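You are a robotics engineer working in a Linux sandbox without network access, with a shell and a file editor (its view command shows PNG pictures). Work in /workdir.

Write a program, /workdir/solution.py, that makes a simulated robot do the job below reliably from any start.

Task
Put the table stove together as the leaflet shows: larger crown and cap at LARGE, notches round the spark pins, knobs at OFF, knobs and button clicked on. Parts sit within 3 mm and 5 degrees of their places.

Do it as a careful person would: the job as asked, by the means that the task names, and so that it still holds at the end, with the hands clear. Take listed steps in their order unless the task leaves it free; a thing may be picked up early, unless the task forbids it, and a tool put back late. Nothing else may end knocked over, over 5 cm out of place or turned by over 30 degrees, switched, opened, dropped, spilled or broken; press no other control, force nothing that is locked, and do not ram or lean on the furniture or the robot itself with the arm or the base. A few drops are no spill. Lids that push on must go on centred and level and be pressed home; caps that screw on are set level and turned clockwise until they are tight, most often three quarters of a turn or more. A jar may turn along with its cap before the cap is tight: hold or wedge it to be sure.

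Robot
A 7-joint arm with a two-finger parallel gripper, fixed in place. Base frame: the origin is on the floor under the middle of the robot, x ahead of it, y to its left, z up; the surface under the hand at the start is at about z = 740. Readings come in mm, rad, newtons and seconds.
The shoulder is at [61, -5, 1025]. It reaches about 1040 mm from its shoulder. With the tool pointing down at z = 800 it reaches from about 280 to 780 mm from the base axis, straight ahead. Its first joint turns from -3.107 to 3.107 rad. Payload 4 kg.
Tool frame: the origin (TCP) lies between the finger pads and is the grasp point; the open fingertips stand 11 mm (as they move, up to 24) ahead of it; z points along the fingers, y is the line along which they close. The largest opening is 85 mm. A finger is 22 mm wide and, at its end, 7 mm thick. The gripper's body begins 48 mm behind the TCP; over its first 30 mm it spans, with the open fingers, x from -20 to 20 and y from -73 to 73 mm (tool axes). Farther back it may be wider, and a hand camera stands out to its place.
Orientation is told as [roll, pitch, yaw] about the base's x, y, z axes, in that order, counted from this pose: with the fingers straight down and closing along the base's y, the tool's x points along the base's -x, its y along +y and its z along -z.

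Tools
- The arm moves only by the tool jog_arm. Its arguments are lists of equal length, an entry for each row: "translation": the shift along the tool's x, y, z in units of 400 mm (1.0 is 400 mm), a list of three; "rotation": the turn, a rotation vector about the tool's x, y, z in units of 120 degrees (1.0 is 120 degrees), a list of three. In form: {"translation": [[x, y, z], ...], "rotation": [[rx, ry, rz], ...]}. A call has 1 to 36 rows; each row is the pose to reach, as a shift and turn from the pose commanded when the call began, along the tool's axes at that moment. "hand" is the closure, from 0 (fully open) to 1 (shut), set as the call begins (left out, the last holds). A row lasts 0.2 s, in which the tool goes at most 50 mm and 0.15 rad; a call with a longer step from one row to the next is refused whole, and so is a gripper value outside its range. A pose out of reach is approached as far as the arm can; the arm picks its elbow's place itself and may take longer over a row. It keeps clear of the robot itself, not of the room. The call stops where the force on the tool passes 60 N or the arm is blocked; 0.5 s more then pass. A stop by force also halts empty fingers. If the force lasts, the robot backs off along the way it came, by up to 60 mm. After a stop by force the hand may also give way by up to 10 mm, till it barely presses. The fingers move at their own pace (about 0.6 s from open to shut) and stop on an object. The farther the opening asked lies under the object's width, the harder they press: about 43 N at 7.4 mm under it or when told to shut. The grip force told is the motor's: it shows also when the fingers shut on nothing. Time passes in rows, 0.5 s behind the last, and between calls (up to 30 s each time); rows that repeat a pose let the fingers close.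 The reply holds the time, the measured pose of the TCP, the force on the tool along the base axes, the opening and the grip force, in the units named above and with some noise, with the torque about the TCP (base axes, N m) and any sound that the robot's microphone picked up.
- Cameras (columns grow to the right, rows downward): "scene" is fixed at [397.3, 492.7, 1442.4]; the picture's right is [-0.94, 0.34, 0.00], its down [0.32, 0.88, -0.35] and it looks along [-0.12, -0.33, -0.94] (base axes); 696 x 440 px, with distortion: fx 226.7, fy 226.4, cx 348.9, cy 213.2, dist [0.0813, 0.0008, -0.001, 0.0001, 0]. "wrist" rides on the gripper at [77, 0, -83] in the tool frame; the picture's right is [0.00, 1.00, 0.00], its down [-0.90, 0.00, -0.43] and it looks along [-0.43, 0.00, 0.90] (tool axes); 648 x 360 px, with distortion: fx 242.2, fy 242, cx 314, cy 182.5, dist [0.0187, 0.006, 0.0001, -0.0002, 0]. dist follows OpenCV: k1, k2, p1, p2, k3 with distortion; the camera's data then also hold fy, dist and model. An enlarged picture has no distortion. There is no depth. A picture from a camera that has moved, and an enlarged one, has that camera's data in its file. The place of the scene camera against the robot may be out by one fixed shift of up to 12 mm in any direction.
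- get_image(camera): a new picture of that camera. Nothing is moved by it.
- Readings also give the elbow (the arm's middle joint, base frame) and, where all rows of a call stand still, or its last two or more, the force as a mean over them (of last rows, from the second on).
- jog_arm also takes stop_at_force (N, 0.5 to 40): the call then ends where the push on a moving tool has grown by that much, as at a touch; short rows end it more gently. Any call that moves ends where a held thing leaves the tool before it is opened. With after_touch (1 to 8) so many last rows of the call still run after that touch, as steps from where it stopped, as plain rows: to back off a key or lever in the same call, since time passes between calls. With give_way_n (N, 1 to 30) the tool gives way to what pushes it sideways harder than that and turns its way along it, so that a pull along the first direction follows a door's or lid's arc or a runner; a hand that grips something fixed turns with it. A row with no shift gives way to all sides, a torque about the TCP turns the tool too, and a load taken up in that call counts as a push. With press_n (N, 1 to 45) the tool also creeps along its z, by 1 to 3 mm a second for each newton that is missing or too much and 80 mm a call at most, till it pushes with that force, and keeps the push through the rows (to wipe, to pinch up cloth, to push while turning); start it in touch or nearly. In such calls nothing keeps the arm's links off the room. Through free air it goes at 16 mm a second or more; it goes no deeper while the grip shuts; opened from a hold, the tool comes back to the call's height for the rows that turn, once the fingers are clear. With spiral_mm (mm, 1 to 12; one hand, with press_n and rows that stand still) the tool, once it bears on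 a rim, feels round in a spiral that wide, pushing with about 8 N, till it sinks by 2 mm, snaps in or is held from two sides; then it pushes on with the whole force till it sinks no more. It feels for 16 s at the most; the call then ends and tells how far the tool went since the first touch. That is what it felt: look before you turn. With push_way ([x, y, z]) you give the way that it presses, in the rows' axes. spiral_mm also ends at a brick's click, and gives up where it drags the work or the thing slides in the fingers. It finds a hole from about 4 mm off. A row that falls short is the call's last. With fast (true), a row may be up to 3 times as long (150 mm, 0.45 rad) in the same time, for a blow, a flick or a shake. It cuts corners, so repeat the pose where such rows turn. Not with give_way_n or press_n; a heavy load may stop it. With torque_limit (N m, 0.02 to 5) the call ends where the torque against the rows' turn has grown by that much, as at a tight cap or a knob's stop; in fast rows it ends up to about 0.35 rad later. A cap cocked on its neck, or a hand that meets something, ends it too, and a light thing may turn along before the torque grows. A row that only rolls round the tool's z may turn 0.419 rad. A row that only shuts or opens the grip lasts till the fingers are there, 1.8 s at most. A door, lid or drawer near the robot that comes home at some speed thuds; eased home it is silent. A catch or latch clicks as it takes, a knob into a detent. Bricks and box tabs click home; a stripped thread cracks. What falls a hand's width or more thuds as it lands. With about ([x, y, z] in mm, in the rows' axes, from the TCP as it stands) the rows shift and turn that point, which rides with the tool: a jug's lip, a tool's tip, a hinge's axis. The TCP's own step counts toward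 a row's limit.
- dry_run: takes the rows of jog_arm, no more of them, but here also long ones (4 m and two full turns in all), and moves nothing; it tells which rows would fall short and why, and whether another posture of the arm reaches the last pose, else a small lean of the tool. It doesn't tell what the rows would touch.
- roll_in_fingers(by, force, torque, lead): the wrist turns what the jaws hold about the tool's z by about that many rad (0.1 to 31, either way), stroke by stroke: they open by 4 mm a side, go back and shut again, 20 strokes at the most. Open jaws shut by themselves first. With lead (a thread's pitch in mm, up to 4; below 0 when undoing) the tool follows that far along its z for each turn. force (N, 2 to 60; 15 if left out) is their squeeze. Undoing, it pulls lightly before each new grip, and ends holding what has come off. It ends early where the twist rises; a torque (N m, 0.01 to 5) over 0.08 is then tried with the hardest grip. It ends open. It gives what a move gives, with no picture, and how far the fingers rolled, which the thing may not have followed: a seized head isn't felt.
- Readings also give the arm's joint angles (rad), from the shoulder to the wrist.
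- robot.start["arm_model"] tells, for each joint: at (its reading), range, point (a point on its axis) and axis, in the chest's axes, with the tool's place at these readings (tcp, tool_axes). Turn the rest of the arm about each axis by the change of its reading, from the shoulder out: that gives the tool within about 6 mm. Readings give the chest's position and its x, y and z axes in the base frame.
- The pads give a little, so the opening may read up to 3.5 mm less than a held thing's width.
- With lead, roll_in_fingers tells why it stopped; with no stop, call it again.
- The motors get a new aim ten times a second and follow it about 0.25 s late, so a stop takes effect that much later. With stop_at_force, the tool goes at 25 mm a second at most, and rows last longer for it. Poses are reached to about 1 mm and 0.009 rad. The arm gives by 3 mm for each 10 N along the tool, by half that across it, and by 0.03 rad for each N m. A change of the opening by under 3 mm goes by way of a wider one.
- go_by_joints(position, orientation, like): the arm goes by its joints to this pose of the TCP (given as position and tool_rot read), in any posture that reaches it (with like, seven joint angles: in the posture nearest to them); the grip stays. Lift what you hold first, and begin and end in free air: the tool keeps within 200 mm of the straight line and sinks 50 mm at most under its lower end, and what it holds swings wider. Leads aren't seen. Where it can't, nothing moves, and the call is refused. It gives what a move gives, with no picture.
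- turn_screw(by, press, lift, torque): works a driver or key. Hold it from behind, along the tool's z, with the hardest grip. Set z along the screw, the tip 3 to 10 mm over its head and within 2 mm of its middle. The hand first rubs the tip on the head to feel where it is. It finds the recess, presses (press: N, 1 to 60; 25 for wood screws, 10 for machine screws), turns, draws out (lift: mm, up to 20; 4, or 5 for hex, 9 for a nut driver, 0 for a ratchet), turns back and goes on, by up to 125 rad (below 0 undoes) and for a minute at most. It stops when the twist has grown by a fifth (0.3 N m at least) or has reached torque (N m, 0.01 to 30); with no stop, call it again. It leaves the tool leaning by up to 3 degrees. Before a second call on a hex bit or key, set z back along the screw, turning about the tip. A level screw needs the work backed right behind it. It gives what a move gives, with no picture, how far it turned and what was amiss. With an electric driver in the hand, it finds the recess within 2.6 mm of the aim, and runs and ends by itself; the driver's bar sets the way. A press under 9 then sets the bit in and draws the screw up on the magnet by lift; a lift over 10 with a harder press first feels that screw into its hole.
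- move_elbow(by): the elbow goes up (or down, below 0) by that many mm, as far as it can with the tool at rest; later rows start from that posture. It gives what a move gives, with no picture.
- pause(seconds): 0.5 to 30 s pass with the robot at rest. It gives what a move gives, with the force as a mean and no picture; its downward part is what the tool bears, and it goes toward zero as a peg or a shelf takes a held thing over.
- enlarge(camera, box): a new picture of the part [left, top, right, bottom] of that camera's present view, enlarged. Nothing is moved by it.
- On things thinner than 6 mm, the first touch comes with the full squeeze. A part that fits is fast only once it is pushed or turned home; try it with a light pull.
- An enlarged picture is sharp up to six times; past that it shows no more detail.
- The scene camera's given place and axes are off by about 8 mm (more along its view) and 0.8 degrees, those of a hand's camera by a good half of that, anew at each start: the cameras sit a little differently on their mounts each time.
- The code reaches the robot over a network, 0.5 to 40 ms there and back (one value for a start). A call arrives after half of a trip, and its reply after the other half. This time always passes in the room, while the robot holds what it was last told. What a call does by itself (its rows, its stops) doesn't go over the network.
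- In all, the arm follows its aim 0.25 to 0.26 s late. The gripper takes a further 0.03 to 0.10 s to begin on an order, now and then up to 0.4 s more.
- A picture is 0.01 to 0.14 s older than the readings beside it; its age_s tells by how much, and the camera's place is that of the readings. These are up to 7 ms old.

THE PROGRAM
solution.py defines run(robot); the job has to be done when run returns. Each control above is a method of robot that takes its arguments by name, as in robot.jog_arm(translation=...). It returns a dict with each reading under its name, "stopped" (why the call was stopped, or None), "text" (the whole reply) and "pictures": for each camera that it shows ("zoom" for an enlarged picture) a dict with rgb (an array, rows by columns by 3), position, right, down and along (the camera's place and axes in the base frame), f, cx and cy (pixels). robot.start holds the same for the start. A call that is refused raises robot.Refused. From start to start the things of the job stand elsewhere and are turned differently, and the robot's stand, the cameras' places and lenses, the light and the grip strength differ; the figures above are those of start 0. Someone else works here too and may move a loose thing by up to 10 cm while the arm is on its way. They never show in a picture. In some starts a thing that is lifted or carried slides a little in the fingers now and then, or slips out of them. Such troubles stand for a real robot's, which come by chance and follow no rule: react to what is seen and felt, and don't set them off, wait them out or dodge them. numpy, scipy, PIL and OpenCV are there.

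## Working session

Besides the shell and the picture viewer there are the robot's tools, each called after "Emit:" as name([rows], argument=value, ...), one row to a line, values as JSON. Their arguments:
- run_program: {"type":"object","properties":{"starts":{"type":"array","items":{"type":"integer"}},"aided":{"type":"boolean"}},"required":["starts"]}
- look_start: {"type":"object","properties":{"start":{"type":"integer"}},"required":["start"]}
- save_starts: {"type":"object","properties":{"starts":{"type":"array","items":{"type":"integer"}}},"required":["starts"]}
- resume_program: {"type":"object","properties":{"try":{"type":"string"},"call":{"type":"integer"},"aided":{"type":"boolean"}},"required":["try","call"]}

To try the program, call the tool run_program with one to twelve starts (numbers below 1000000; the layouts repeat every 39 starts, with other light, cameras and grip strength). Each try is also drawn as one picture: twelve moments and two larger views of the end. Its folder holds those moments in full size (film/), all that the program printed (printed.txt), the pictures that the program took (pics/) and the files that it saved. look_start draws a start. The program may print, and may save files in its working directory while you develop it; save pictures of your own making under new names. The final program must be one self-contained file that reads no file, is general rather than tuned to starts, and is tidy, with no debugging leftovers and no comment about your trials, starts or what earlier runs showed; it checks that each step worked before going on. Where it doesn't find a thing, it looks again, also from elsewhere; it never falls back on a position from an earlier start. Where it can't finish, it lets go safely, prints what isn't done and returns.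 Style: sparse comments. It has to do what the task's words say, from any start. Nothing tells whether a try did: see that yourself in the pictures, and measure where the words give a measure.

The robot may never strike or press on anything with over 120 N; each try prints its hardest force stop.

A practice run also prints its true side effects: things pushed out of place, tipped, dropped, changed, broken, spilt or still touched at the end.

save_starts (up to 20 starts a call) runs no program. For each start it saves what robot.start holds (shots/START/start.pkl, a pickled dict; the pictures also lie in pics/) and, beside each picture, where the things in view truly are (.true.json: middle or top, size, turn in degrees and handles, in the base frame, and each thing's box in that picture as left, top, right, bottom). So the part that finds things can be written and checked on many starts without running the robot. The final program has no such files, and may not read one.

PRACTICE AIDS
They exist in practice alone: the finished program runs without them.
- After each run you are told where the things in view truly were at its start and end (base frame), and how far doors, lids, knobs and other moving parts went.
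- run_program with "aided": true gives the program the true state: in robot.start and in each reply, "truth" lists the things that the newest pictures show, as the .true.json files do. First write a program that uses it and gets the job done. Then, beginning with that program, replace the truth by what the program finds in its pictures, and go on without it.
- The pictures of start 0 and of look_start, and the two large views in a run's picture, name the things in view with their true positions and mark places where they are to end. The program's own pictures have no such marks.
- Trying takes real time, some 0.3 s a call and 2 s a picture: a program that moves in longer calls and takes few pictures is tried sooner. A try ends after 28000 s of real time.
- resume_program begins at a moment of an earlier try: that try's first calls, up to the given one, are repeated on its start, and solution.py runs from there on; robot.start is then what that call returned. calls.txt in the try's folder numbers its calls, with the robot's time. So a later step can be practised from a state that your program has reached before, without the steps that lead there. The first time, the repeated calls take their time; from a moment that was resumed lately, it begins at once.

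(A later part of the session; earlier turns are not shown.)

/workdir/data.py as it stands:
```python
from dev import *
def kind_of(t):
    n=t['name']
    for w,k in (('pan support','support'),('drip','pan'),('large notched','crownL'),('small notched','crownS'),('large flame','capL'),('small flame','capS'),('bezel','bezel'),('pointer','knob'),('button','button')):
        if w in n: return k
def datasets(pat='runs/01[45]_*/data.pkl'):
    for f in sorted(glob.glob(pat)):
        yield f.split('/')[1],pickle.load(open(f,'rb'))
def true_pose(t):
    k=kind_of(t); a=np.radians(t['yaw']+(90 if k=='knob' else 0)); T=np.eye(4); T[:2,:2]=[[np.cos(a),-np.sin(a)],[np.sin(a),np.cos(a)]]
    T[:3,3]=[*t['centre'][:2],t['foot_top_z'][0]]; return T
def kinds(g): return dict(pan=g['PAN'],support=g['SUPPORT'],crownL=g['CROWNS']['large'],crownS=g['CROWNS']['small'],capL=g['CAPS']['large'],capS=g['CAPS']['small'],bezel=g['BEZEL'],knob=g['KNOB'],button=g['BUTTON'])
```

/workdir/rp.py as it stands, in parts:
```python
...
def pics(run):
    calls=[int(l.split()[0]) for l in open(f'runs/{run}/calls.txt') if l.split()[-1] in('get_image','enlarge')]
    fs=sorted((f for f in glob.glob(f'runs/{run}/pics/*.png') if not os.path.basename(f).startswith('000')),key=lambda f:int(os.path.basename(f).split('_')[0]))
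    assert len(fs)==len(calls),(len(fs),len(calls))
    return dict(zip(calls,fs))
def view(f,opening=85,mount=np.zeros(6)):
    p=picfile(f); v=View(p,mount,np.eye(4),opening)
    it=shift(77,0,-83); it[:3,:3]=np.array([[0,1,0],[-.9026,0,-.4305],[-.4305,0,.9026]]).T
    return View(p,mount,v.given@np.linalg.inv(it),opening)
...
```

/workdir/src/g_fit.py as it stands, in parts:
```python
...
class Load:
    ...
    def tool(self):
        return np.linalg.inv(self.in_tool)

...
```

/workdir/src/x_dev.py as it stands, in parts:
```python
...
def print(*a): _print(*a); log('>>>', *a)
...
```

View /workdir/runs/040_start160/film.png

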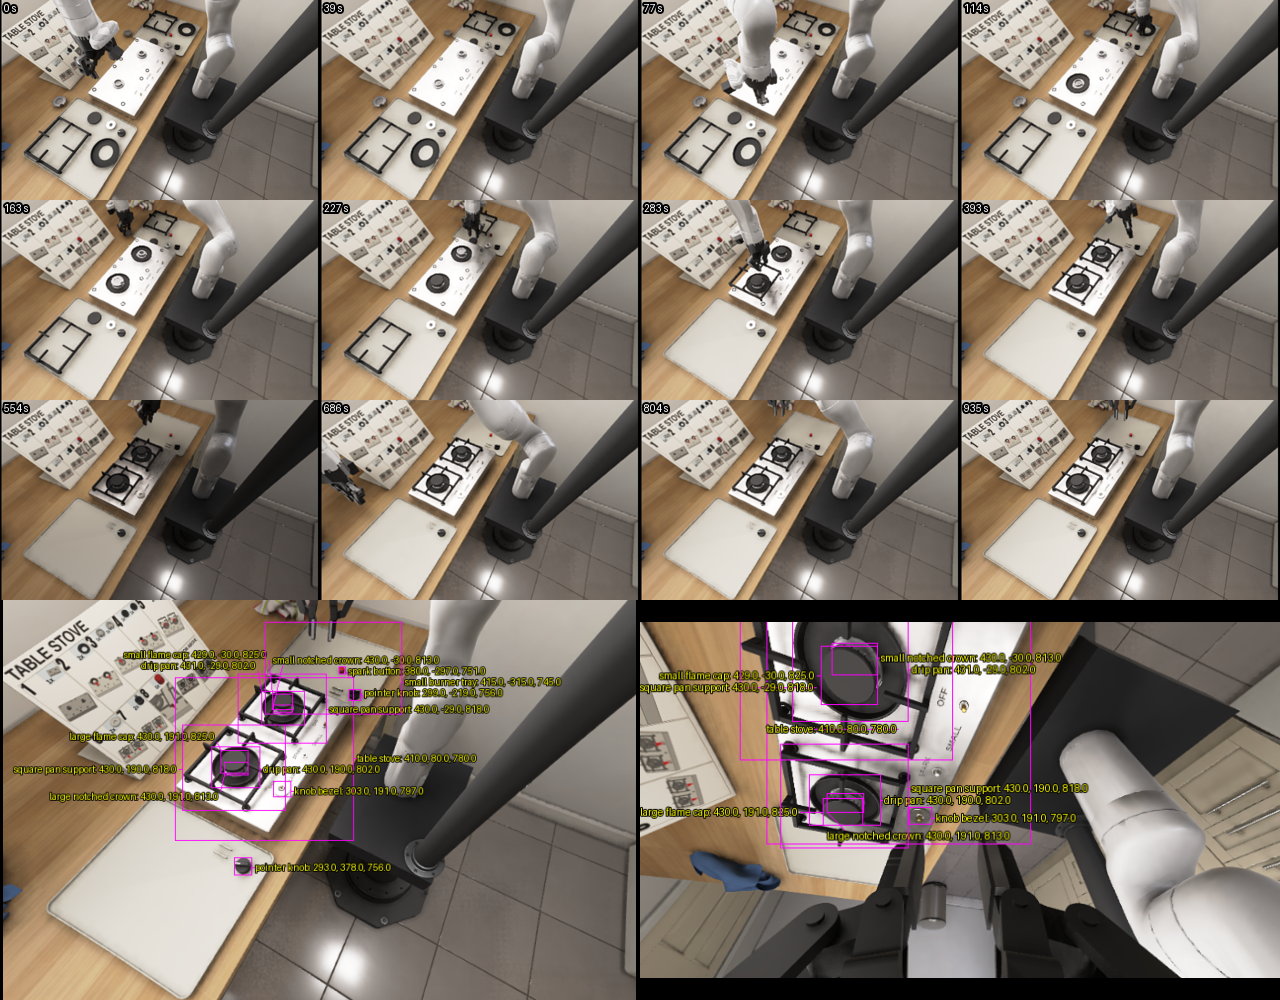

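```bash
cd /workdir; cat mont.py; python3 - <<'E'
from rp import *
for run in ('040_start160','040_start163'):
    P=pics(run); T={int(l.split()[0]):l.split()[1:] for l in open(f'runs/{run}/calls.txt')}
    for c in sorted(P):
        t=float(T[c][0])
        if (run.endswith('160') and 340<t<420) or (run.endswith('163') and 425<t<500):
            v=view(P[c]); print(run,c,t,os.path.basename(P[c]),v.tool[:3,3].round())
E
```

```text
import sys,cv2,numpy as np
def mont(files,out,cols=3,scale=1.0,labels=None):
    ims=[cv2.imread(f) if isinstance(f,str) else f for f in files]
    ims=[cv2.resize(i,None,fx=scale,fy=scale,interpolation=cv2.INTER_CUBIC if scale>1 else cv2.INTER_AREA) for i in ims]
    h=max(i.shape[0] for i in ims); w=max(i.shape[1] for i in ims)
    rows=(len(ims)+cols-1)//cols
    M=np.zeros((rows*h,cols*w,3),np.uint8)
    for k,i in enumerate(ims):
        if i.ndim==2: i=cv2.cvtColor(i,cv2.COLOR_GRAY2BGR)
        y,x=k//cols*h,k%cols*w
        M[y:y+i.shape[0],x:x+i.shape[1]]=i
        if labels: cv2.putText(M,str(labels[k]),(x+4,y+16),0,0.5,(0,255,255),1)
    cv2.imwrite(out,M)
if __name__=='__main__':
    mont(sys.argv[4:],sys.argv[1],int(sys.argv[2]),float(sys.argv[3]),[f.split('/')[-1][:-4] for f in sys.argv[4:]])
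040_start160 243 340.5 280_zoom.png [303. 190. 864.]
040_start160 245 344.1 282_zoom.png [ 304. -174.  874.]
040_start160 248 348.1 285_zoom.png [ 356. -208.  824.]
040_start160 252 352.9 290_zoom.png [ 355. -209.  774.]
040_start160 257 358.9 295_wrist.png [ 349. -121. 1018.]
040_start160 258 359.7 296_zoom.png [ 349. -121. 1018.]
040_start160 259 360.0 297_zoom.png [ 349. -121. 1018.]
040_start160 260 360.5 298_zoom.png [ 349. -121. 1018.]
040_start160 261 361.0 299_zoom.png [ 349. -121. 1018.]
040_start160 263 363.0 301_wrist.png [ 331. -192.  966.]
040_start160 264 364.0 302_zoom.png [ 332. -192.  966.]
040_start160 266 366.6 304_wrist.png [ 348.  -35. 1014.]
040_start160 267 367.6 305_zoom.png [ 348.  -36. 1014.]
040_start160 269 369.6 307_zoom.png [292. -45. 946.]
040_start160 271 372.5 310_zoom.png [297. -34. 947.]
040_start160 273 377.5 312_zoom.png [292. -53. 947.]
040_start160 275 381.4 314_wrist.png [ 490. -304.  959.]
040_start160 276 382.4 315_zoom.png [ 490. -304.  959.]
040_start160 277 383.0 316_zoom.png [ 490. -304.  959.]
040_start160 279 386.0 318_wrist.png [ 263. -283.  962.]
040_start160 280 387.1 319_zoom.png [ 263. -283.  962.]
040_start160 281 387.8 320_zoom.png [ 263. -283.  962.]
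040_start160 283 390.4 322_zoom.png [ 289. -131.  893.]
040_start160 285 393.4 325_zoom.png [ 325. -150.  898.]
040_start160 288 399.0 328_zoom.png [ 325. -150.  898.]
040_start160 290 403.7 330_zoom.png [ 297. -142.  909.]
040_start160 292 406.8 332_zoom.png [ 322. -157.  912.]
040_start160 295 412.3 335_zoom.png [ 323. -156.  912.]
040_start160 297 418.9 338_wrist.png [281.  97. 959.]
040_start163 303 427.2 343_wrist.png [ 378.   36. 1017.]
040_start163 304 429.4 344_zoom.png [ 378.   37. 1017.]
040_start163 305 430.5 345_zoom.png [ 378.   37. 1017.]
040_start163 308 435.7 349_wrist.png [ 560. -346.  958.]
040_start163 310 440.3 351_wrist.png [ 320. -318.  961.]
040_start163 311 442.6 352_zoom.png [ 320. -318.  960.]
040_start163 313 446.7 354_wrist.png [330.  38. 960.]
040_start163 314 449.0 355_zoom.png [330.  38. 960.]
040_start163 316 453.0 357_wrist.png [317. 382. 960.]
040_start163 317 455.4 358_zoom.png [318. 382. 960.]
040_start163 319 458.7 361_wrist.png [552. 417. 959.]
040_start163 321 463.8 363_wrist.png [ 435.  127. 1009.]
040_start163 322 466.0 364_zoom.png [ 435.  127. 1009.]
040_start163 324 469.1 366_wrist.png [ 453.  -67. 1015.]
040_start163 325 471.4 367_zoom.png [ 453.  -67. 1015.]
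040_start163 326 472.4 368_zoom.png [ 453.  -67. 1015.]
040_start163 327 473.3 369_zoom.png [ 453.  -67. 1015.]
040_start163 328 474.3 370_zoom.png [ 453.  -67. 1015.]
040_start163 330 477.3 372_zoom.png [ 583. -109.  875.]
040_start163 332 480.2 374_zoom.png [ 606. -127.  881.]
040_start163 335 487.6 378_zoom.png [ 613. -109.  881.]
040_start163 338 496.1 381_wrist.png [ 374.   42. 1018.]
040_start163 339 499.2 382_zoom.png [ 374.   42. 1018.]
```

```bash
cd /workdir; p=runs/040_start160/pics; python3 mont.py v/m.png 2 1 $p/285_zoom.png $p/290_zoom.png $p/295_wrist.png $p/301_wrist.png $p/304_wrist.png $p/318_wrist.png; sed -n 250,258p runs/040_start160/calls.txt; ls $p | sed -n 140,160p | tr '\n' ' '
```

```text
250 351.3 s jog_arm
251 352.9 s jog_arm
252 352.9 s enlarge
253 354.1 s jog_arm
254 356.2 s jog_arm
255 357.1 s jog_arm
256 358.8 s jog_arm
257 358.9 s get_image
258 359.7 s enlarge
214_zoom.png 223_zoom.json 223_zoom.png 226_zoom.json 226_zoom.png 230_zoom.json 230_zoom.png 234_zoom.json 234_zoom.png 239_zoom.json 239_zoom.png 242_zoom.json 242_zoom.png 245_zoom.json 245_zoom.png 250_zoom.json 250_zoom.png 253_zoom.json 253_zoom.png 258_zoom.json 258_zoom.png 
```

View /workdir/v/m.png

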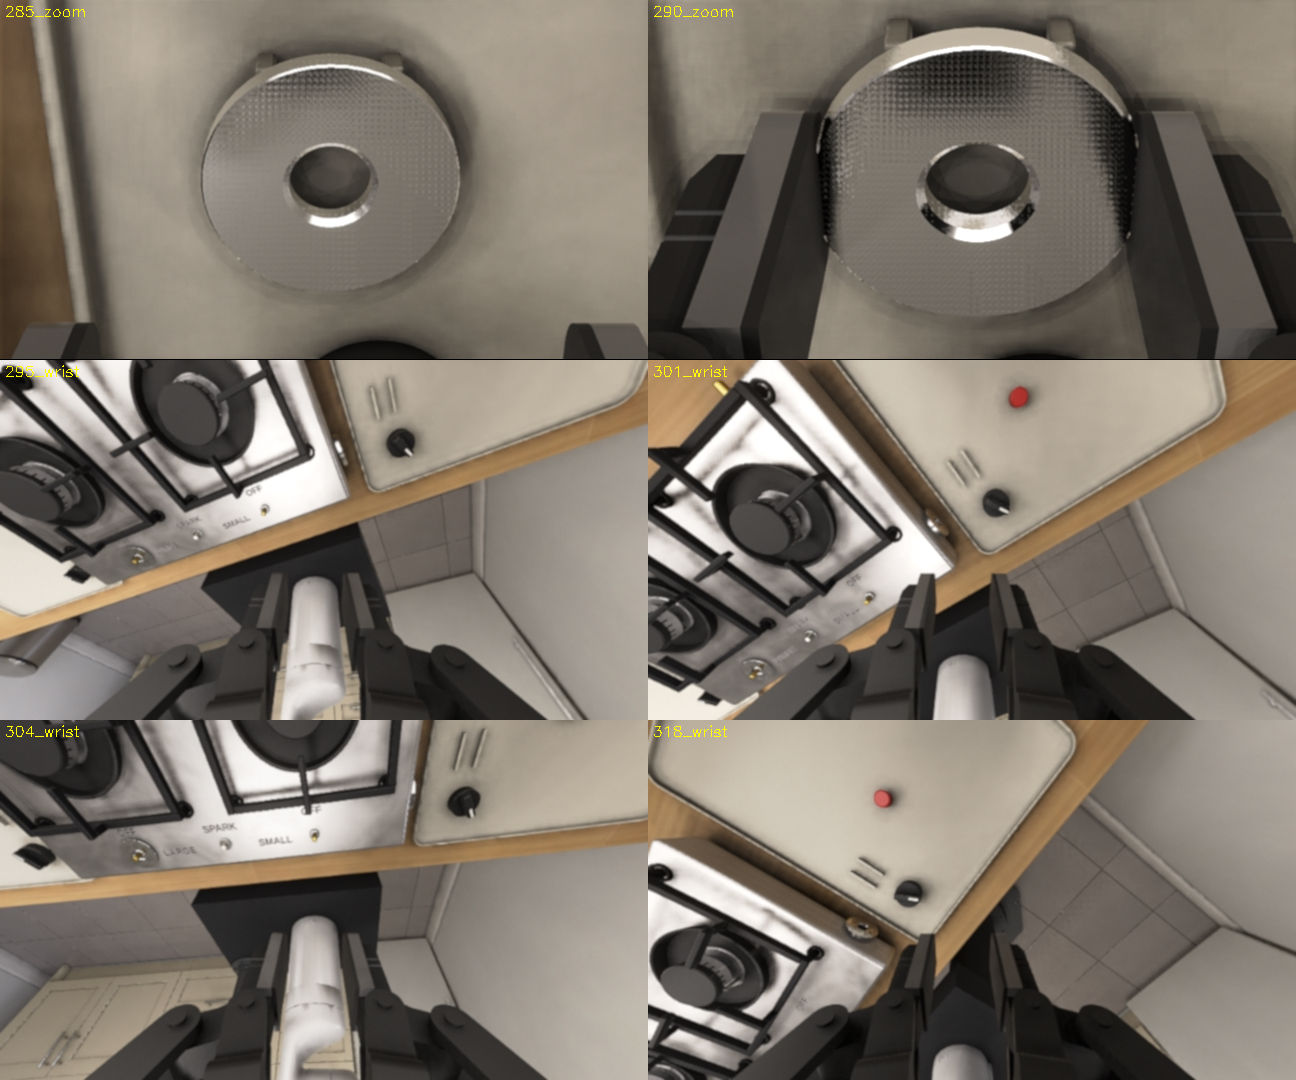

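```bash
cd /workdir; p=runs/040_start160/pics; python3 mont.py v/m.png 3 0.66 $p/302_zoom.png $p/319_zoom.png $p/320_zoom.png $p/322_zoom.png $p/325_zoom.png $p/328_zoom.png $p/330_zoom.png $p/332_zoom.png $p/335_zoom.png
```

```text
(no output)
```

View /workdir/v/m.png

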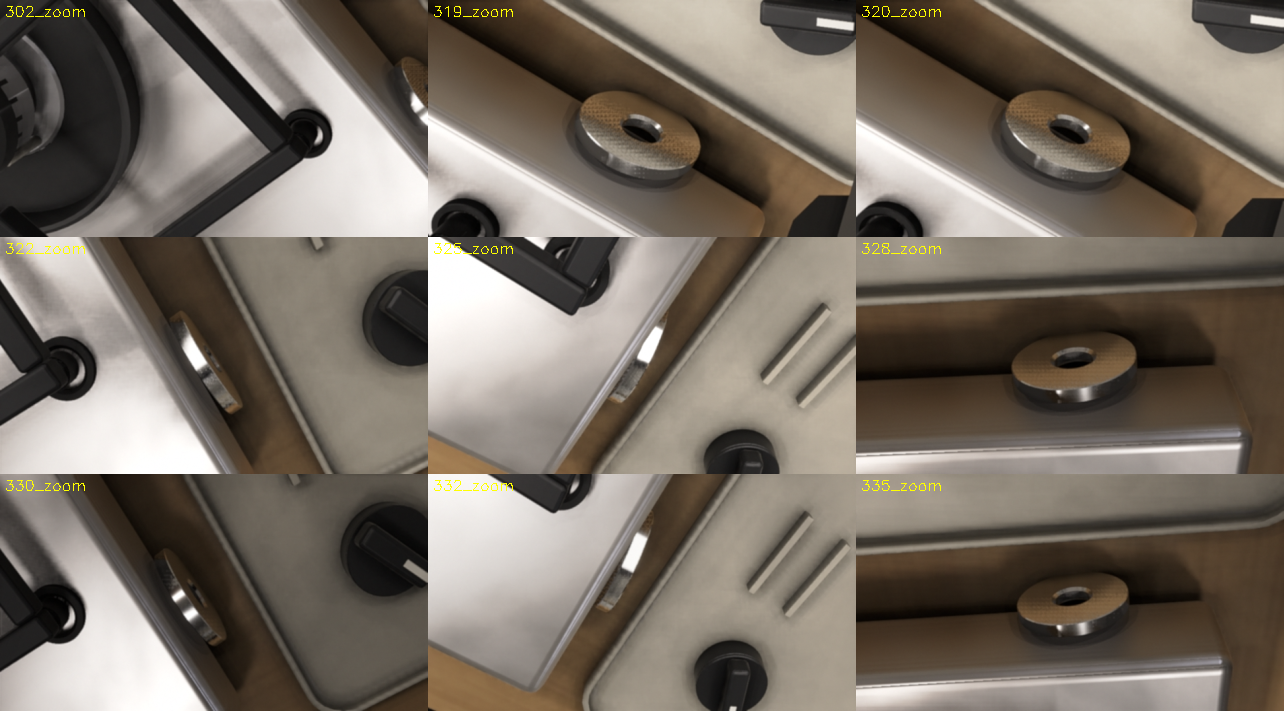

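```bash
cd /workdir; cat src/x_topple.py src/x_drop.py; grep -h 'bezel.*tilt \(9[0-9]\|1[0-9][0-9]\)' runs/0*/log.txt | head -5; sed -n 293,304p runs/040_start163/calls.txt; p=runs/040_start163/pics; ls $p | grep png | grep '^3[34]' | tr '\n' ' '; python3 mont.py v/m.png 2 0.8 $p/343_wrist.png $p/351_wrist.png
```

```text
import random
def truth_of(kind, place):
    ts = [t for t in TRUTH if 'size' in t and t['name'].split()[-1] == kind.name.split()[-1] and (kind.name.split()[0] not in ('large', 'small') or t['name'].split()[0] == kind.name.split()[0])]
    return min(ts, key=lambda t: length(place[:2] - t['centre'][:2]), default=None)
class Toppler(Fitter):
    def topple(self, seat):
        world, kind = self.world, seat.kind
        part = self.scout.locate(seat)
        width, waist = kind.righting[0].width, kind.righting[0].axes[2, 3]
        saved, drop = kind.holds, random.uniform(3, 25)
        holds = []
        for facing in (ALL_ROUND[::2] if kind.period else [0]):
            for tilt, slant in ((-0.65, 1.15), (-0.5, 1.15), (-0.3, 1.15)):
                for on_pad in ((0, 3), (7, 3)):
                    h = Hold(width, (0, 0, max(waist, 10 if on_pad[0] == 0 else 0)), facing, tilt, cost=100 * (tilt + 0.65), on_pad=on_pad)
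                    h.release = Hold(width, (0, 0, max(kind.radius, 26) + drop), 0, slant, on_pad=on_pad); holds.append(h)
        kind.holds = holds
        try:
            for _ in range(8):
                side = random.choice((-1, 1)); u = random.uniform
                where = random.choices(('tray', 'gap', 'stove', 'back'), WEIGHTS)[0]
                x, y = dict(tray=(side * u(270, 500), u(-130, 130)), gap=(side * u(235, 255), u(-100, 100)), stove=(u(-170, 170), u(-70, 70)), back=(u(-200, 200), u(155, 190)))[where]
                place = carry(world.table, [x, y, 0]); place[2] = world.floor(place)
                place[2] = max([place[2]] + [b.pose[2, 3] + b.top for b in world.blocks(part) if b.gap(place * [1, 1, 0]) < kind.radius * (where != 'gap')])
                if place[2] > world.floor(place) + 30: continue
                move = world.plan(part, turned([shift(*place)]))
                if move: break
            else: return
            self.pick(move)
        finally: kind.holds = saved
        self.bring(self.load.goal)
        self.let_go()
        self.scout.search(kind, place)
        t = truth_of(kind, place)
        if t: log('>>> TOPPLE', kind.name, where, (round(x), round(y)), 'to', local(world.stove, t['centre']).round(), 'tilt', t['tilt'], 'call', CALLS[0])
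    def fill_next(self):
        seat = self.world.free_seats()[0]
        if not self.world.filled: random.seed(int(abs(self.arm.joints.sum()) * 1e4) + 1)
        if seat.kind.toppled:
            try: self.topple(seat)
            except Trouble as t: log('>>> topple failed', t); self.recover(seat.kind)
        try: super().fill_next()
        except Stuck as s:
            log('>>> GIVEN UP', s)
            if self.holding(): self.withdraw()
            if seat in self.world.free_seats(): self.world.seats.remove(seat)
            if 'crown' in seat.kind.name: self.world.seats = [q for q in self.world.seats if q.kind is not CAPS[seat.kind.name.split()[0]]]
        else: log('>>> filled', seat.kind.name, CALLS[0])
WEIGHTS = (5, 2, 2, 1)
Fitter = Toppler


import random
DROPS = []
def truth_of(kind, place):
    ts = [t for t in TRUTH if 'size' in t and t['name'].split()[-1] == kind.name.split()[-1] and (kind.name.split()[0] not in ('large', 'small') or t['name'].split()[0] == kind.name.split()[0])]
    return min(ts, key=lambda t: length(place[:2] - t['centre'][:2]), default=None)
class Dropper(Fitter):
    drops = 0
    def bring(self, goal):
        if self.drops <= 0: return super().bring(goal)
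        self.drops -= 1
        arm, load = self.arm, self.load
        self.rise(30)
        def sweep(goals):
            rows = arm.route(goals); n = min(len(rows), int(len(rows) * random.uniform(0.0, 1.08)) + 1)
            if not arm.follow(rows[:n]): raise Trouble('real slip')
            self.at = arm.pose @ load.in_tool
            arm.follow(rows[n:n + 3] + [rows[min(n + 2, len(rows) - 1)]] * 4, hand=max(0, 1 - (load.width + 25) / 85))
            self.rise(25); arm.grip(0)
            raise Trouble('DROP')
        arm.sweep = sweep
        try: self.scout.travel(raised(goal @ load.tool, HOVER), load.corners())
        finally: del arm.sweep
    def recover(self, kind):
        super().recover(kind)
        if getattr(self, 'at', None) is not None:
            t, world = truth_of(kind, self.at[:3, 3]), self.world
            if t: log('>>> DROP', kind.name, 'from', local(world.stove, self.at[:3, 3]).round(), 'to', local(world.stove, t['centre']).round(), 'tilt', t['tilt'], 'call', CALLS[0])
            self.at = None
    def fill_next(self):
        seat = self.world.free_seats()[0]
        if not self.world.filled: random.seed(int(abs(self.arm.joints.sum()) * 1e4) + 1)
        self.drops = random.random() < CHANCE.get(seat.kind.name.split()[-1], 0)
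        super().fill_next()
CHANCE = dict(pan=.3, crown=.3, cap=.35, support=.35, bezel=.4, knob=.3, button=.5)
Fitter = Dropper
596 recognise<examine knob bezel score 0.91 sight 1.00 swell 0.0 [-0.   0.3  0.9  0.9 -0.2 -0. ] [ 429.4 -328.4  748.6] lean 13.5 TRUE d=[-0.6  0.1 -0. ] yaw 0 tilt 167
603 stray3 knob bezel score 0.86 sight 1.00 swell 0.0 [-0.2  0.3  0.1 -0.3  1.  -0. ] [ 429.2 -328.1  748.7] lean 13.2 TRUE d=[-0.7  0.3  0.1] yaw -0 tilt 167
607 measure<approach knob bezel score 0.88 sight 1.00 swell 0.0 [ 0.4  0.3  0.2  0.4 -0.5 -0. ] [ 429.7 -327.9  749. ] lean 13.6 TRUE d=[-0.3  0.5  0.3] yaw 0 tilt 167
607 measure<approach knob bezel score 0.86 sight 1.00 swell 0.0 [-0. -0. -0.  0. -0.  0.] [ 429.6 -327.9  749. ] lean 13.6 TRUE d=[-0.3  0.5  0.3] yaw 0 tilt 167
611 pick<fill knob bezel score 0.88 sight 0.79 swell 0.0 [ 0.1 -1.  -0.3 -0.5 -0.2  0. ] [ 429.8 -327.9  748.7] lean 13.6 TRUE d=[-0.2  0.6  0. ] yaw 0 tilt 167
293 411.9 s jog_arm
294 414.6 s jog_arm
295 414.6 s get_image
296 417.0 s enlarge
297 417.9 s enlarge
298 420.2 s jog_arm
299 420.2 s get_image
300 422.5 s enlarge
301 423.4 s enlarge
302 427.2 s jog_arm
303 427.2 s get_image
304 429.4 s enlarge
335_wrist.png 336_zoom.png 337_zoom.png 339_wrist.png 340_zoom.png 341_zoom.png 343_wrist.png 344_zoom.png 345_zoom.png 349_wrist.png 
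```

View /workdir/v/m.png

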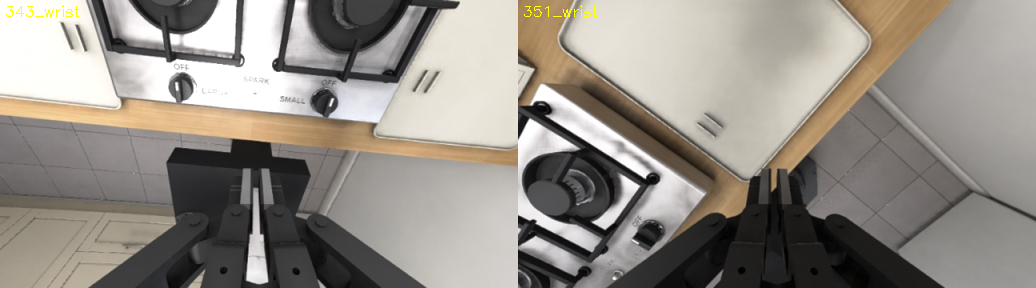

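```bash
cd /workdir; ls; wc -l src/*.py; cat src/a_arm.py
```

```text
ba1.py
base.py
build.sh
data.py
dev.py
dr.py
e1.py
e2.py
ed.py
kin.py
lg.sh
lint.py
mont.py
old
pics
rp.py
runs
shots
sl.py
solution.py
src
start0
t1.py
t10.py
t11.py
t12.py
t13.py
t14.py
t15.py
t16.py
t17.py
t18.py
t19.py
t2.py
t20.py
t21.py
t22.py
t23.py
t24.py
t25.py
t26.py
t27.py
t28.py
t29.py
t3.py
t30.py
t31.py
t32.py
t33.py
t34.py
t35.py
t36.py
t37.py
t38.py
t39.py
t4.py
t40.py
t41.py
t42.py
t43.py
t44.py
t45.py
t46.py
t47.py
t48.py
t49.py
t5.py
t50.py
t51.py
t52.py
t53.py
t54.py
t55.py
t56.py
t57.py
t58.py
t59.py
t6.py
t60.py
t7.py
t8.py
t9.py
tab2.py
v
vis0.py
   320 src/a_arm.py
   330 src/b_view.py
    74 src/c_stove.py
   376 src/d_parts.py
   254 src/e_world.py
   203 src/f_job.py
   359 src/g_fit.py
    21 src/x_cock.py
    53 src/x_collect.py
    67 src/x_dev.py
    17 src/x_drag.py
    37 src/x_drop.py
    20 src/x_exp.py
    16 src/x_log.py
    52 src/x_topple.py
  2199 total
"""Puts the table stove together: drip pans, crowns, caps, pan supports, bezels, knobs, button.

Lengths are in mm and angles in rad. A pose is a 4 x 4 matrix in the base frame. A part's frame
lies in the middle of its underside; the stove's lies on its top plate, with y toward the back.
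"""
import itertools
import math

import cv2
import numpy as np
from scipy.optimize import least_squares
from scipy.spatial.transform import Rotation


class Trouble(Exception):
    """A step did not go as planned, and may be tried again."""


class Stuck(Exception):
    """The job cannot go on."""


# ---------------------------------------------------------------- geometry

def wrap(angle, period=2 * math.pi):
    return (angle + period / 2) % period - period / 2


def length(vector):
    return float(np.linalg.norm(vector))


def shift(x=0.0, y=0.0, z=0.0):
    pose = np.eye(4)
    pose[:3, 3] = x, y, z
    return pose


def turn(x=0.0, y=0.0, z=0.0):
    pose = np.eye(4)
    pose[:3, :3] = cv2.Rodrigues(np.array([x, y, z], float))[0]
    return pose


def step(six):
    return shift(*six[:3]) @ turn(*six[3:6])


def difference(a, b):
    """Shift and rotation vector that lead from pose a to pose b, in a's axes."""
    d = np.linalg.inv(a) @ b
    return np.r_[d[:3, 3], Rotation.from_matrix(d[:3, :3]).as_rotvec()]


def extent(change):
    """How far a shift and turn moves the rim of a part."""
    return length(change * [1, 1, 1, 40, 40, 40])


def carry(pose, points):
    return np.asarray(points, float) @ pose[:3, :3].T + pose[:3, 3]


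def local(pose, points):
    return (np.asarray(points, float) - pose[:3, 3]) @ pose[:3, :3]


def heading(pose):
    return math.atan2(pose[1, 0], pose[0, 0])


def lean(pose):
    return math.acos(np.clip(pose[2, 2], -1, 1))


def raised(pose, height):
    return shift(z=height) @ pose


def circle(radius, z, count=48):
    angles = np.arange(count) * 2 * math.pi / count
    return np.c_[radius * np.cos(angles), radius * np.sin(angles), np.full(count, float(z))]


def box(xs, ys, zs):
    return np.array(list(itertools.product(xs, ys, zs)), float)


class Block:
    """An upright obstacle with rounded corners, hollow if it has a wall."""

    def __init__(self, pose, half, top, rounding=None, wall=None):
        self.pose, self.half, self.top, self.wall = pose, np.broadcast_to(half, 2), top, wall
        self.rounding = min(self.half) if rounding is None else rounding

    def gap(self, points):
        """How far the points are from it. Heights are known better, and so count more."""
        points = local(self.pose, points)
        x, y = (np.abs(points[..., k]) - self.half[k] + self.rounding for k in (0, 1))
        side = np.hypot(np.maximum(x, 0), np.maximum(y, 0)) + np.minimum(np.maximum(x, y), 0) - self.rounding
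        if self.wall:
            side = np.maximum(side, -side - self.wall)
        return np.maximum(side, 2.5 * (points[..., 2] - self.top))


# ---------------------------------------------------------------- arm

SHOULDER = np.array([60.0, 0.0, 1024.8])
UPPER_ARM, FOREARM, HAND = 420.8, 314.3, 309.6
NEAREST, FARTHEST = 253.0, 724.0
DOWN = turn(x=math.pi)
CAMERA = np.array([77.0, 0.0, -83.0])
FULL_OPENING = 85.0


def fingertip(opening):
    """How far the fingertips stand ahead of the TCP."""
    return math.sqrt(57.15 ** 2 - (opening / 2 - 4.9) ** 2) - 32.04


def hand_points(width, opening):
    """Points on the hand's surface in the tool frame, open around a thing of that width."""
    y, z = opening / 2, fingertip(width)
    side = np.r_[box(np.linspace(-11, 11, 5), (y, y + 3.5, y + 7), (z,)),
                 box((-11, 11), (y, y + 7), z - np.array([5, 10, 17, 25, 38])),
                 box((-8, -4, 0, 4, 8), (y + 14,), (z - 5,)), box((-8, 8), (y + 10,), (z - 3,)),
                 box((-8, 8), (y + 14,), (z - 20, z - 38)),
                 box((-20, 0, 20), (y, y + 16, y + 32), (z - 42,)), box((-20, 20), (0, 37, 73), (-60,)),
                 box((60, 100), (0, 20), (-65, -115)), box((-65,), (0, 20), (-85, -130)), box((80,), (25,), (-160,))]
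    return np.concatenate([side, side * [1, -1, 1]] + [circle(48, z, 8) for z in (-75, -150, -230, -310)])


def wrist_of(tool):
    return tool[:3, 3] - HAND * tool[:3, 2] - SHOULDER


def azimuth(point):
    return math.atan2(point[1] - SHOULDER[1], point[0] - SHOULDER[0])


def posture(tool):
    """Joint angles with the elbow up."""
    wrist = wrist_of(tool)
    span = length(wrist)
    swing = math.atan2(wrist[1], wrist[0])
    bend = math.acos(np.clip((span ** 2 - UPPER_ARM ** 2 - FOREARM ** 2) / (2 * UPPER_ARM * FOREARM), -1, 1))
    lift = math.acos(wrist[2] / span) - math.atan2(FOREARM * math.sin(bend), UPPER_ARM + FOREARM * math.cos(bend))
    m = turn(y=-lift - bend) @ turn(z=-swing) @ tool @ turn(z=math.pi)
    return np.array([swing, lift, 0.0, bend, -math.atan2(m[1, 2], m[0, 2]),
                     math.acos(np.clip(m[2, 2], -1, 1)), -math.atan2(m[2, 1], -m[2, 0])])


def reach_at(height):
    """How near and how far out the wrist may be at that height over the shoulder.

    The upper arm keeps leaning forward: past the upright, the shoulder would wind itself up.
    """
    elbow = UPPER_ARM * np.array([math.sin(0.13), math.cos(0.13)])
    near = max(math.sqrt(max(NEAREST ** 2 - height ** 2, 0)),
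               elbow[0] + math.sqrt(max(FOREARM ** 2 - (elbow[1] - height) ** 2, 0)))
    return near, math.sqrt(max(FARTHEST ** 2 - height ** 2, 0))


def wrist_bend(tool):
    """How far the hand is bent down from the forearm. Near 0 the wrist may flip over."""
    q = posture(tool)
    return q[5] * math.cos(q[4])


def reachable(tool, bend=0.17):
    wrist = wrist_of(tool)
    near, far = reach_at(wrist[2])
    if not near <= length(wrist[:2]) <= far:
        return False
    q = posture(tool)
    return wrist_bend(tool) > bend and abs(q[4]) < 1.3 and q[5] < 1.97 and abs(q[6]) < 2.65


def within_reach(tool):
    """The pose, moved toward or away from the robot as far as the reach and the wrist demand."""
    wrist = wrist_of(tool)
    near, far = reach_at(wrist[2])
    radius = length(wrist[:2])
    way = 1 if wrist_bend(tool) < 1 else -1
    for allowed in np.clip(np.clip(radius, near - 5, far + 5) + way * np.arange(0, 100, 3), near - 5, far + 5):
        moved = shift(*wrist[:2] * (allowed / radius - 1)) @ tool
        if wrist_bend(moved) > 0.15 and posture(moved)[5] < 1.99:
            break
    return moved


def spin_and_tilt(tool):
    """The tool's turn about the vertical, counted from outward, and its tilt in its own axes."""
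    axis = np.cross([0, 0, -1], tool[:3, 2])
    tilt = axis / max(length(axis), 1e-9) * math.acos(np.clip(-tool[2, 2], -1, 1))
    plumb = turn(*-tilt) @ tool
    return wrap(heading(plumb) - azimuth(tool[:3, 3])), tilt @ plumb[:3, :3]


class Arm:
    """Moves the tool to poses in the base frame.

    Rows count from the commanded pose, which no reading tells and which the arm meets only to
    about a millimetre, so it is tracked here with a Kalman filter.
    """
    GIVE = np.array([0.15, 0.15, 0.3])      # mm for each newton along the tool's axes
    SCATTER = np.diag([0.6 ** 2] * 3 + [0.002 ** 2] * 3)

    def __init__(self, robot):
        self.robot = robot
        self.sounds = []
        self.read(robot.start)
        self.forget()

    def read(self, reply):
        self.pose = shift(*reply['position'])
        self.pose[:3, :3] = Rotation.from_euler('xyz', reply['tool_rot']).as_matrix() @ np.diag([-1, 1, -1])
        self.joints, self.elbow = np.array(reply['joint angles']), np.array(reply['elbow'])
        self.opening = reply['opening']
        self.force = np.array(reply['contact_force'])
        self.stopped = reply.get('stopped')
        self.short = 'out of reach' in reply['text']
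        self.sounds += str(reply.get('heard', '')).replace(',', ' ').split()

    def twisted(self):
        """Whether the arm has left the posture for which the moves are planned."""
        across = np.cross([0, 0, 1], wrist_of(self.pose))
        return (self.short or self.joints[1] < -0.1 or self.joints[5] < 0
                or abs((self.elbow - SHOULDER) @ across) > 200 * length(across))

    def forget(self):
        self.aim, self.doubt = self.pose.copy(), self.SCATTER.copy()

    def track(self, aim):
        way = aim[:3, 3] - self.aim[:3, 3]
        moved = np.abs(difference(self.aim, aim)).max() > 1e-6
        self.aim = aim
        if not moved or length(self.force) > 8:
            return
        spread = np.eye(6)
        spread[:3, 3:] = np.cross(way, np.eye(3))
        self.doubt = spread @ self.doubt @ spread.T + self.SCATTER * (0.01 + length(way) / 1000)
        gain = self.doubt @ np.linalg.inv(self.doubt + self.SCATTER)
        error = difference(aim, self.pose).reshape(2, 3) @ aim[:3, :3].T
        change = gain @ error.ravel()
        self.aim = aim @ step((change.reshape(2, 3) @ aim[:3, :3]).ravel())
        self.doubt = self.doubt - gain @ self.doubt

    def follow(self, poses, **options):
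        """Runs through the poses; returns whether the last one was reached."""
        while poses:
            rows = np.array([difference(self.aim, pose) for pose in poses[:36]])
            rows /= [400] * 3 + [math.radians(120)] * 3
            count = max(1, np.cumprod(np.abs(rows).max(1) < 0.99).sum())
            self.read(self.robot.jog_arm(translation=rows[:count, :3].tolist(),
                                         rotation=rows[:count, 3:].tolist(), **options))
            if self.stopped or self.short or 'press_n' in options:
                self.forget()
                return False
            self.track(poses[count - 1])
            poses = poses[count:]
        return True

    def line(self, goal, pace=35.0, rest=0, **options):
        way = difference(self.aim, goal)
        count = max(1, math.ceil(length(way[:3]) / pace), math.ceil(length(way[3:]) / 0.12))
        poses = [self.aim @ step(way * k / count) for k in range(1, count + 1)]
        return self.follow(poses + poses[-1:] * rest, **options)

    def route(self, goals):
        """Poses on a way through the goals that never turns the wrist through its stop."""
        poses, start = [], self.aim
        spin, tilt = spin_and_tilt(start)
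        spin = self.joints[6] + wrap(spin - self.joints[6])
        for goal in goals:
            goal_spin, goal_tilt = spin_and_tilt(goal)
            for t in np.linspace(0, 1, 100):
                point = start[:3, 3] * (1 - t) + goal[:3, 3] * t
                facing = azimuth(point) + spin * (1 - t) + goal_spin * t
                poses.append(within_reach(shift(*point) @ turn(z=facing) @ DOWN
                                          @ turn(*tilt * (1 - t) + goal_tilt * t)))
            start, spin, tilt = goal, goal_spin, goal_tilt
        rows = [self.aim]
        for pose, following in zip(poses, poses[1:]):
            way = difference(rows[-1], following)
            if length(way[:3]) > 36 or length(way[3:]) > 0.12:
                rows.append(pose)
        return rows[1:] + poses[-1:]

    def sweep(self, goals):
        """Goes through free air by way of the goals."""
        rows = self.route(goals)
        if not self.follow(rows + rows[-1:]):
            raise Trouble(f'the arm was stopped on its way: {self.stopped or "out of reach"}')
        if length(self.force) > 15:
            raise Trouble('the hand has met something')

    def press(self, force, rows=8, way=np.zeros(3), **options):
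        """Pushes straight down, and goes the way meanwhile."""
        self.follow([shift(*way * k / rows) @ self.aim for k in range(1, rows + 1)],
                    press_n=force, push_way=(-self.aim[2, :3]).tolist(), **options)

    def ease_off(self):
        """Takes back most of a push: as far as the arm has given way to it, so that nothing is lifted."""
        if self.force[2] > 6:
            self.line(self.aim @ shift(*0.85 * self.GIVE * (self.force @ self.aim[:3, :3])), rest=1)
            self.forget()

    def settle(self, goal):
        """Goes to the goal by the joints, into the posture with the elbow up."""
        angles = Rotation.from_matrix(goal[:3, :3] @ np.diag([-1, 1, -1])).as_euler('xyz')
        try:
            self.read(self.robot.go_by_joints(position=goal[:3, 3].tolist(), orientation=angles.tolist(),
                                              like=posture(goal).tolist()))
        except self.robot.Refused as refusal:
            raise Trouble(f'the arm finds no way: {refusal}') from refusal
        self.forget()

    def grip(self, opening):
        self.follow([self.aim] * 4, hand=float(np.clip(1 - opening / FULL_OPENING, 0, 1)))
```

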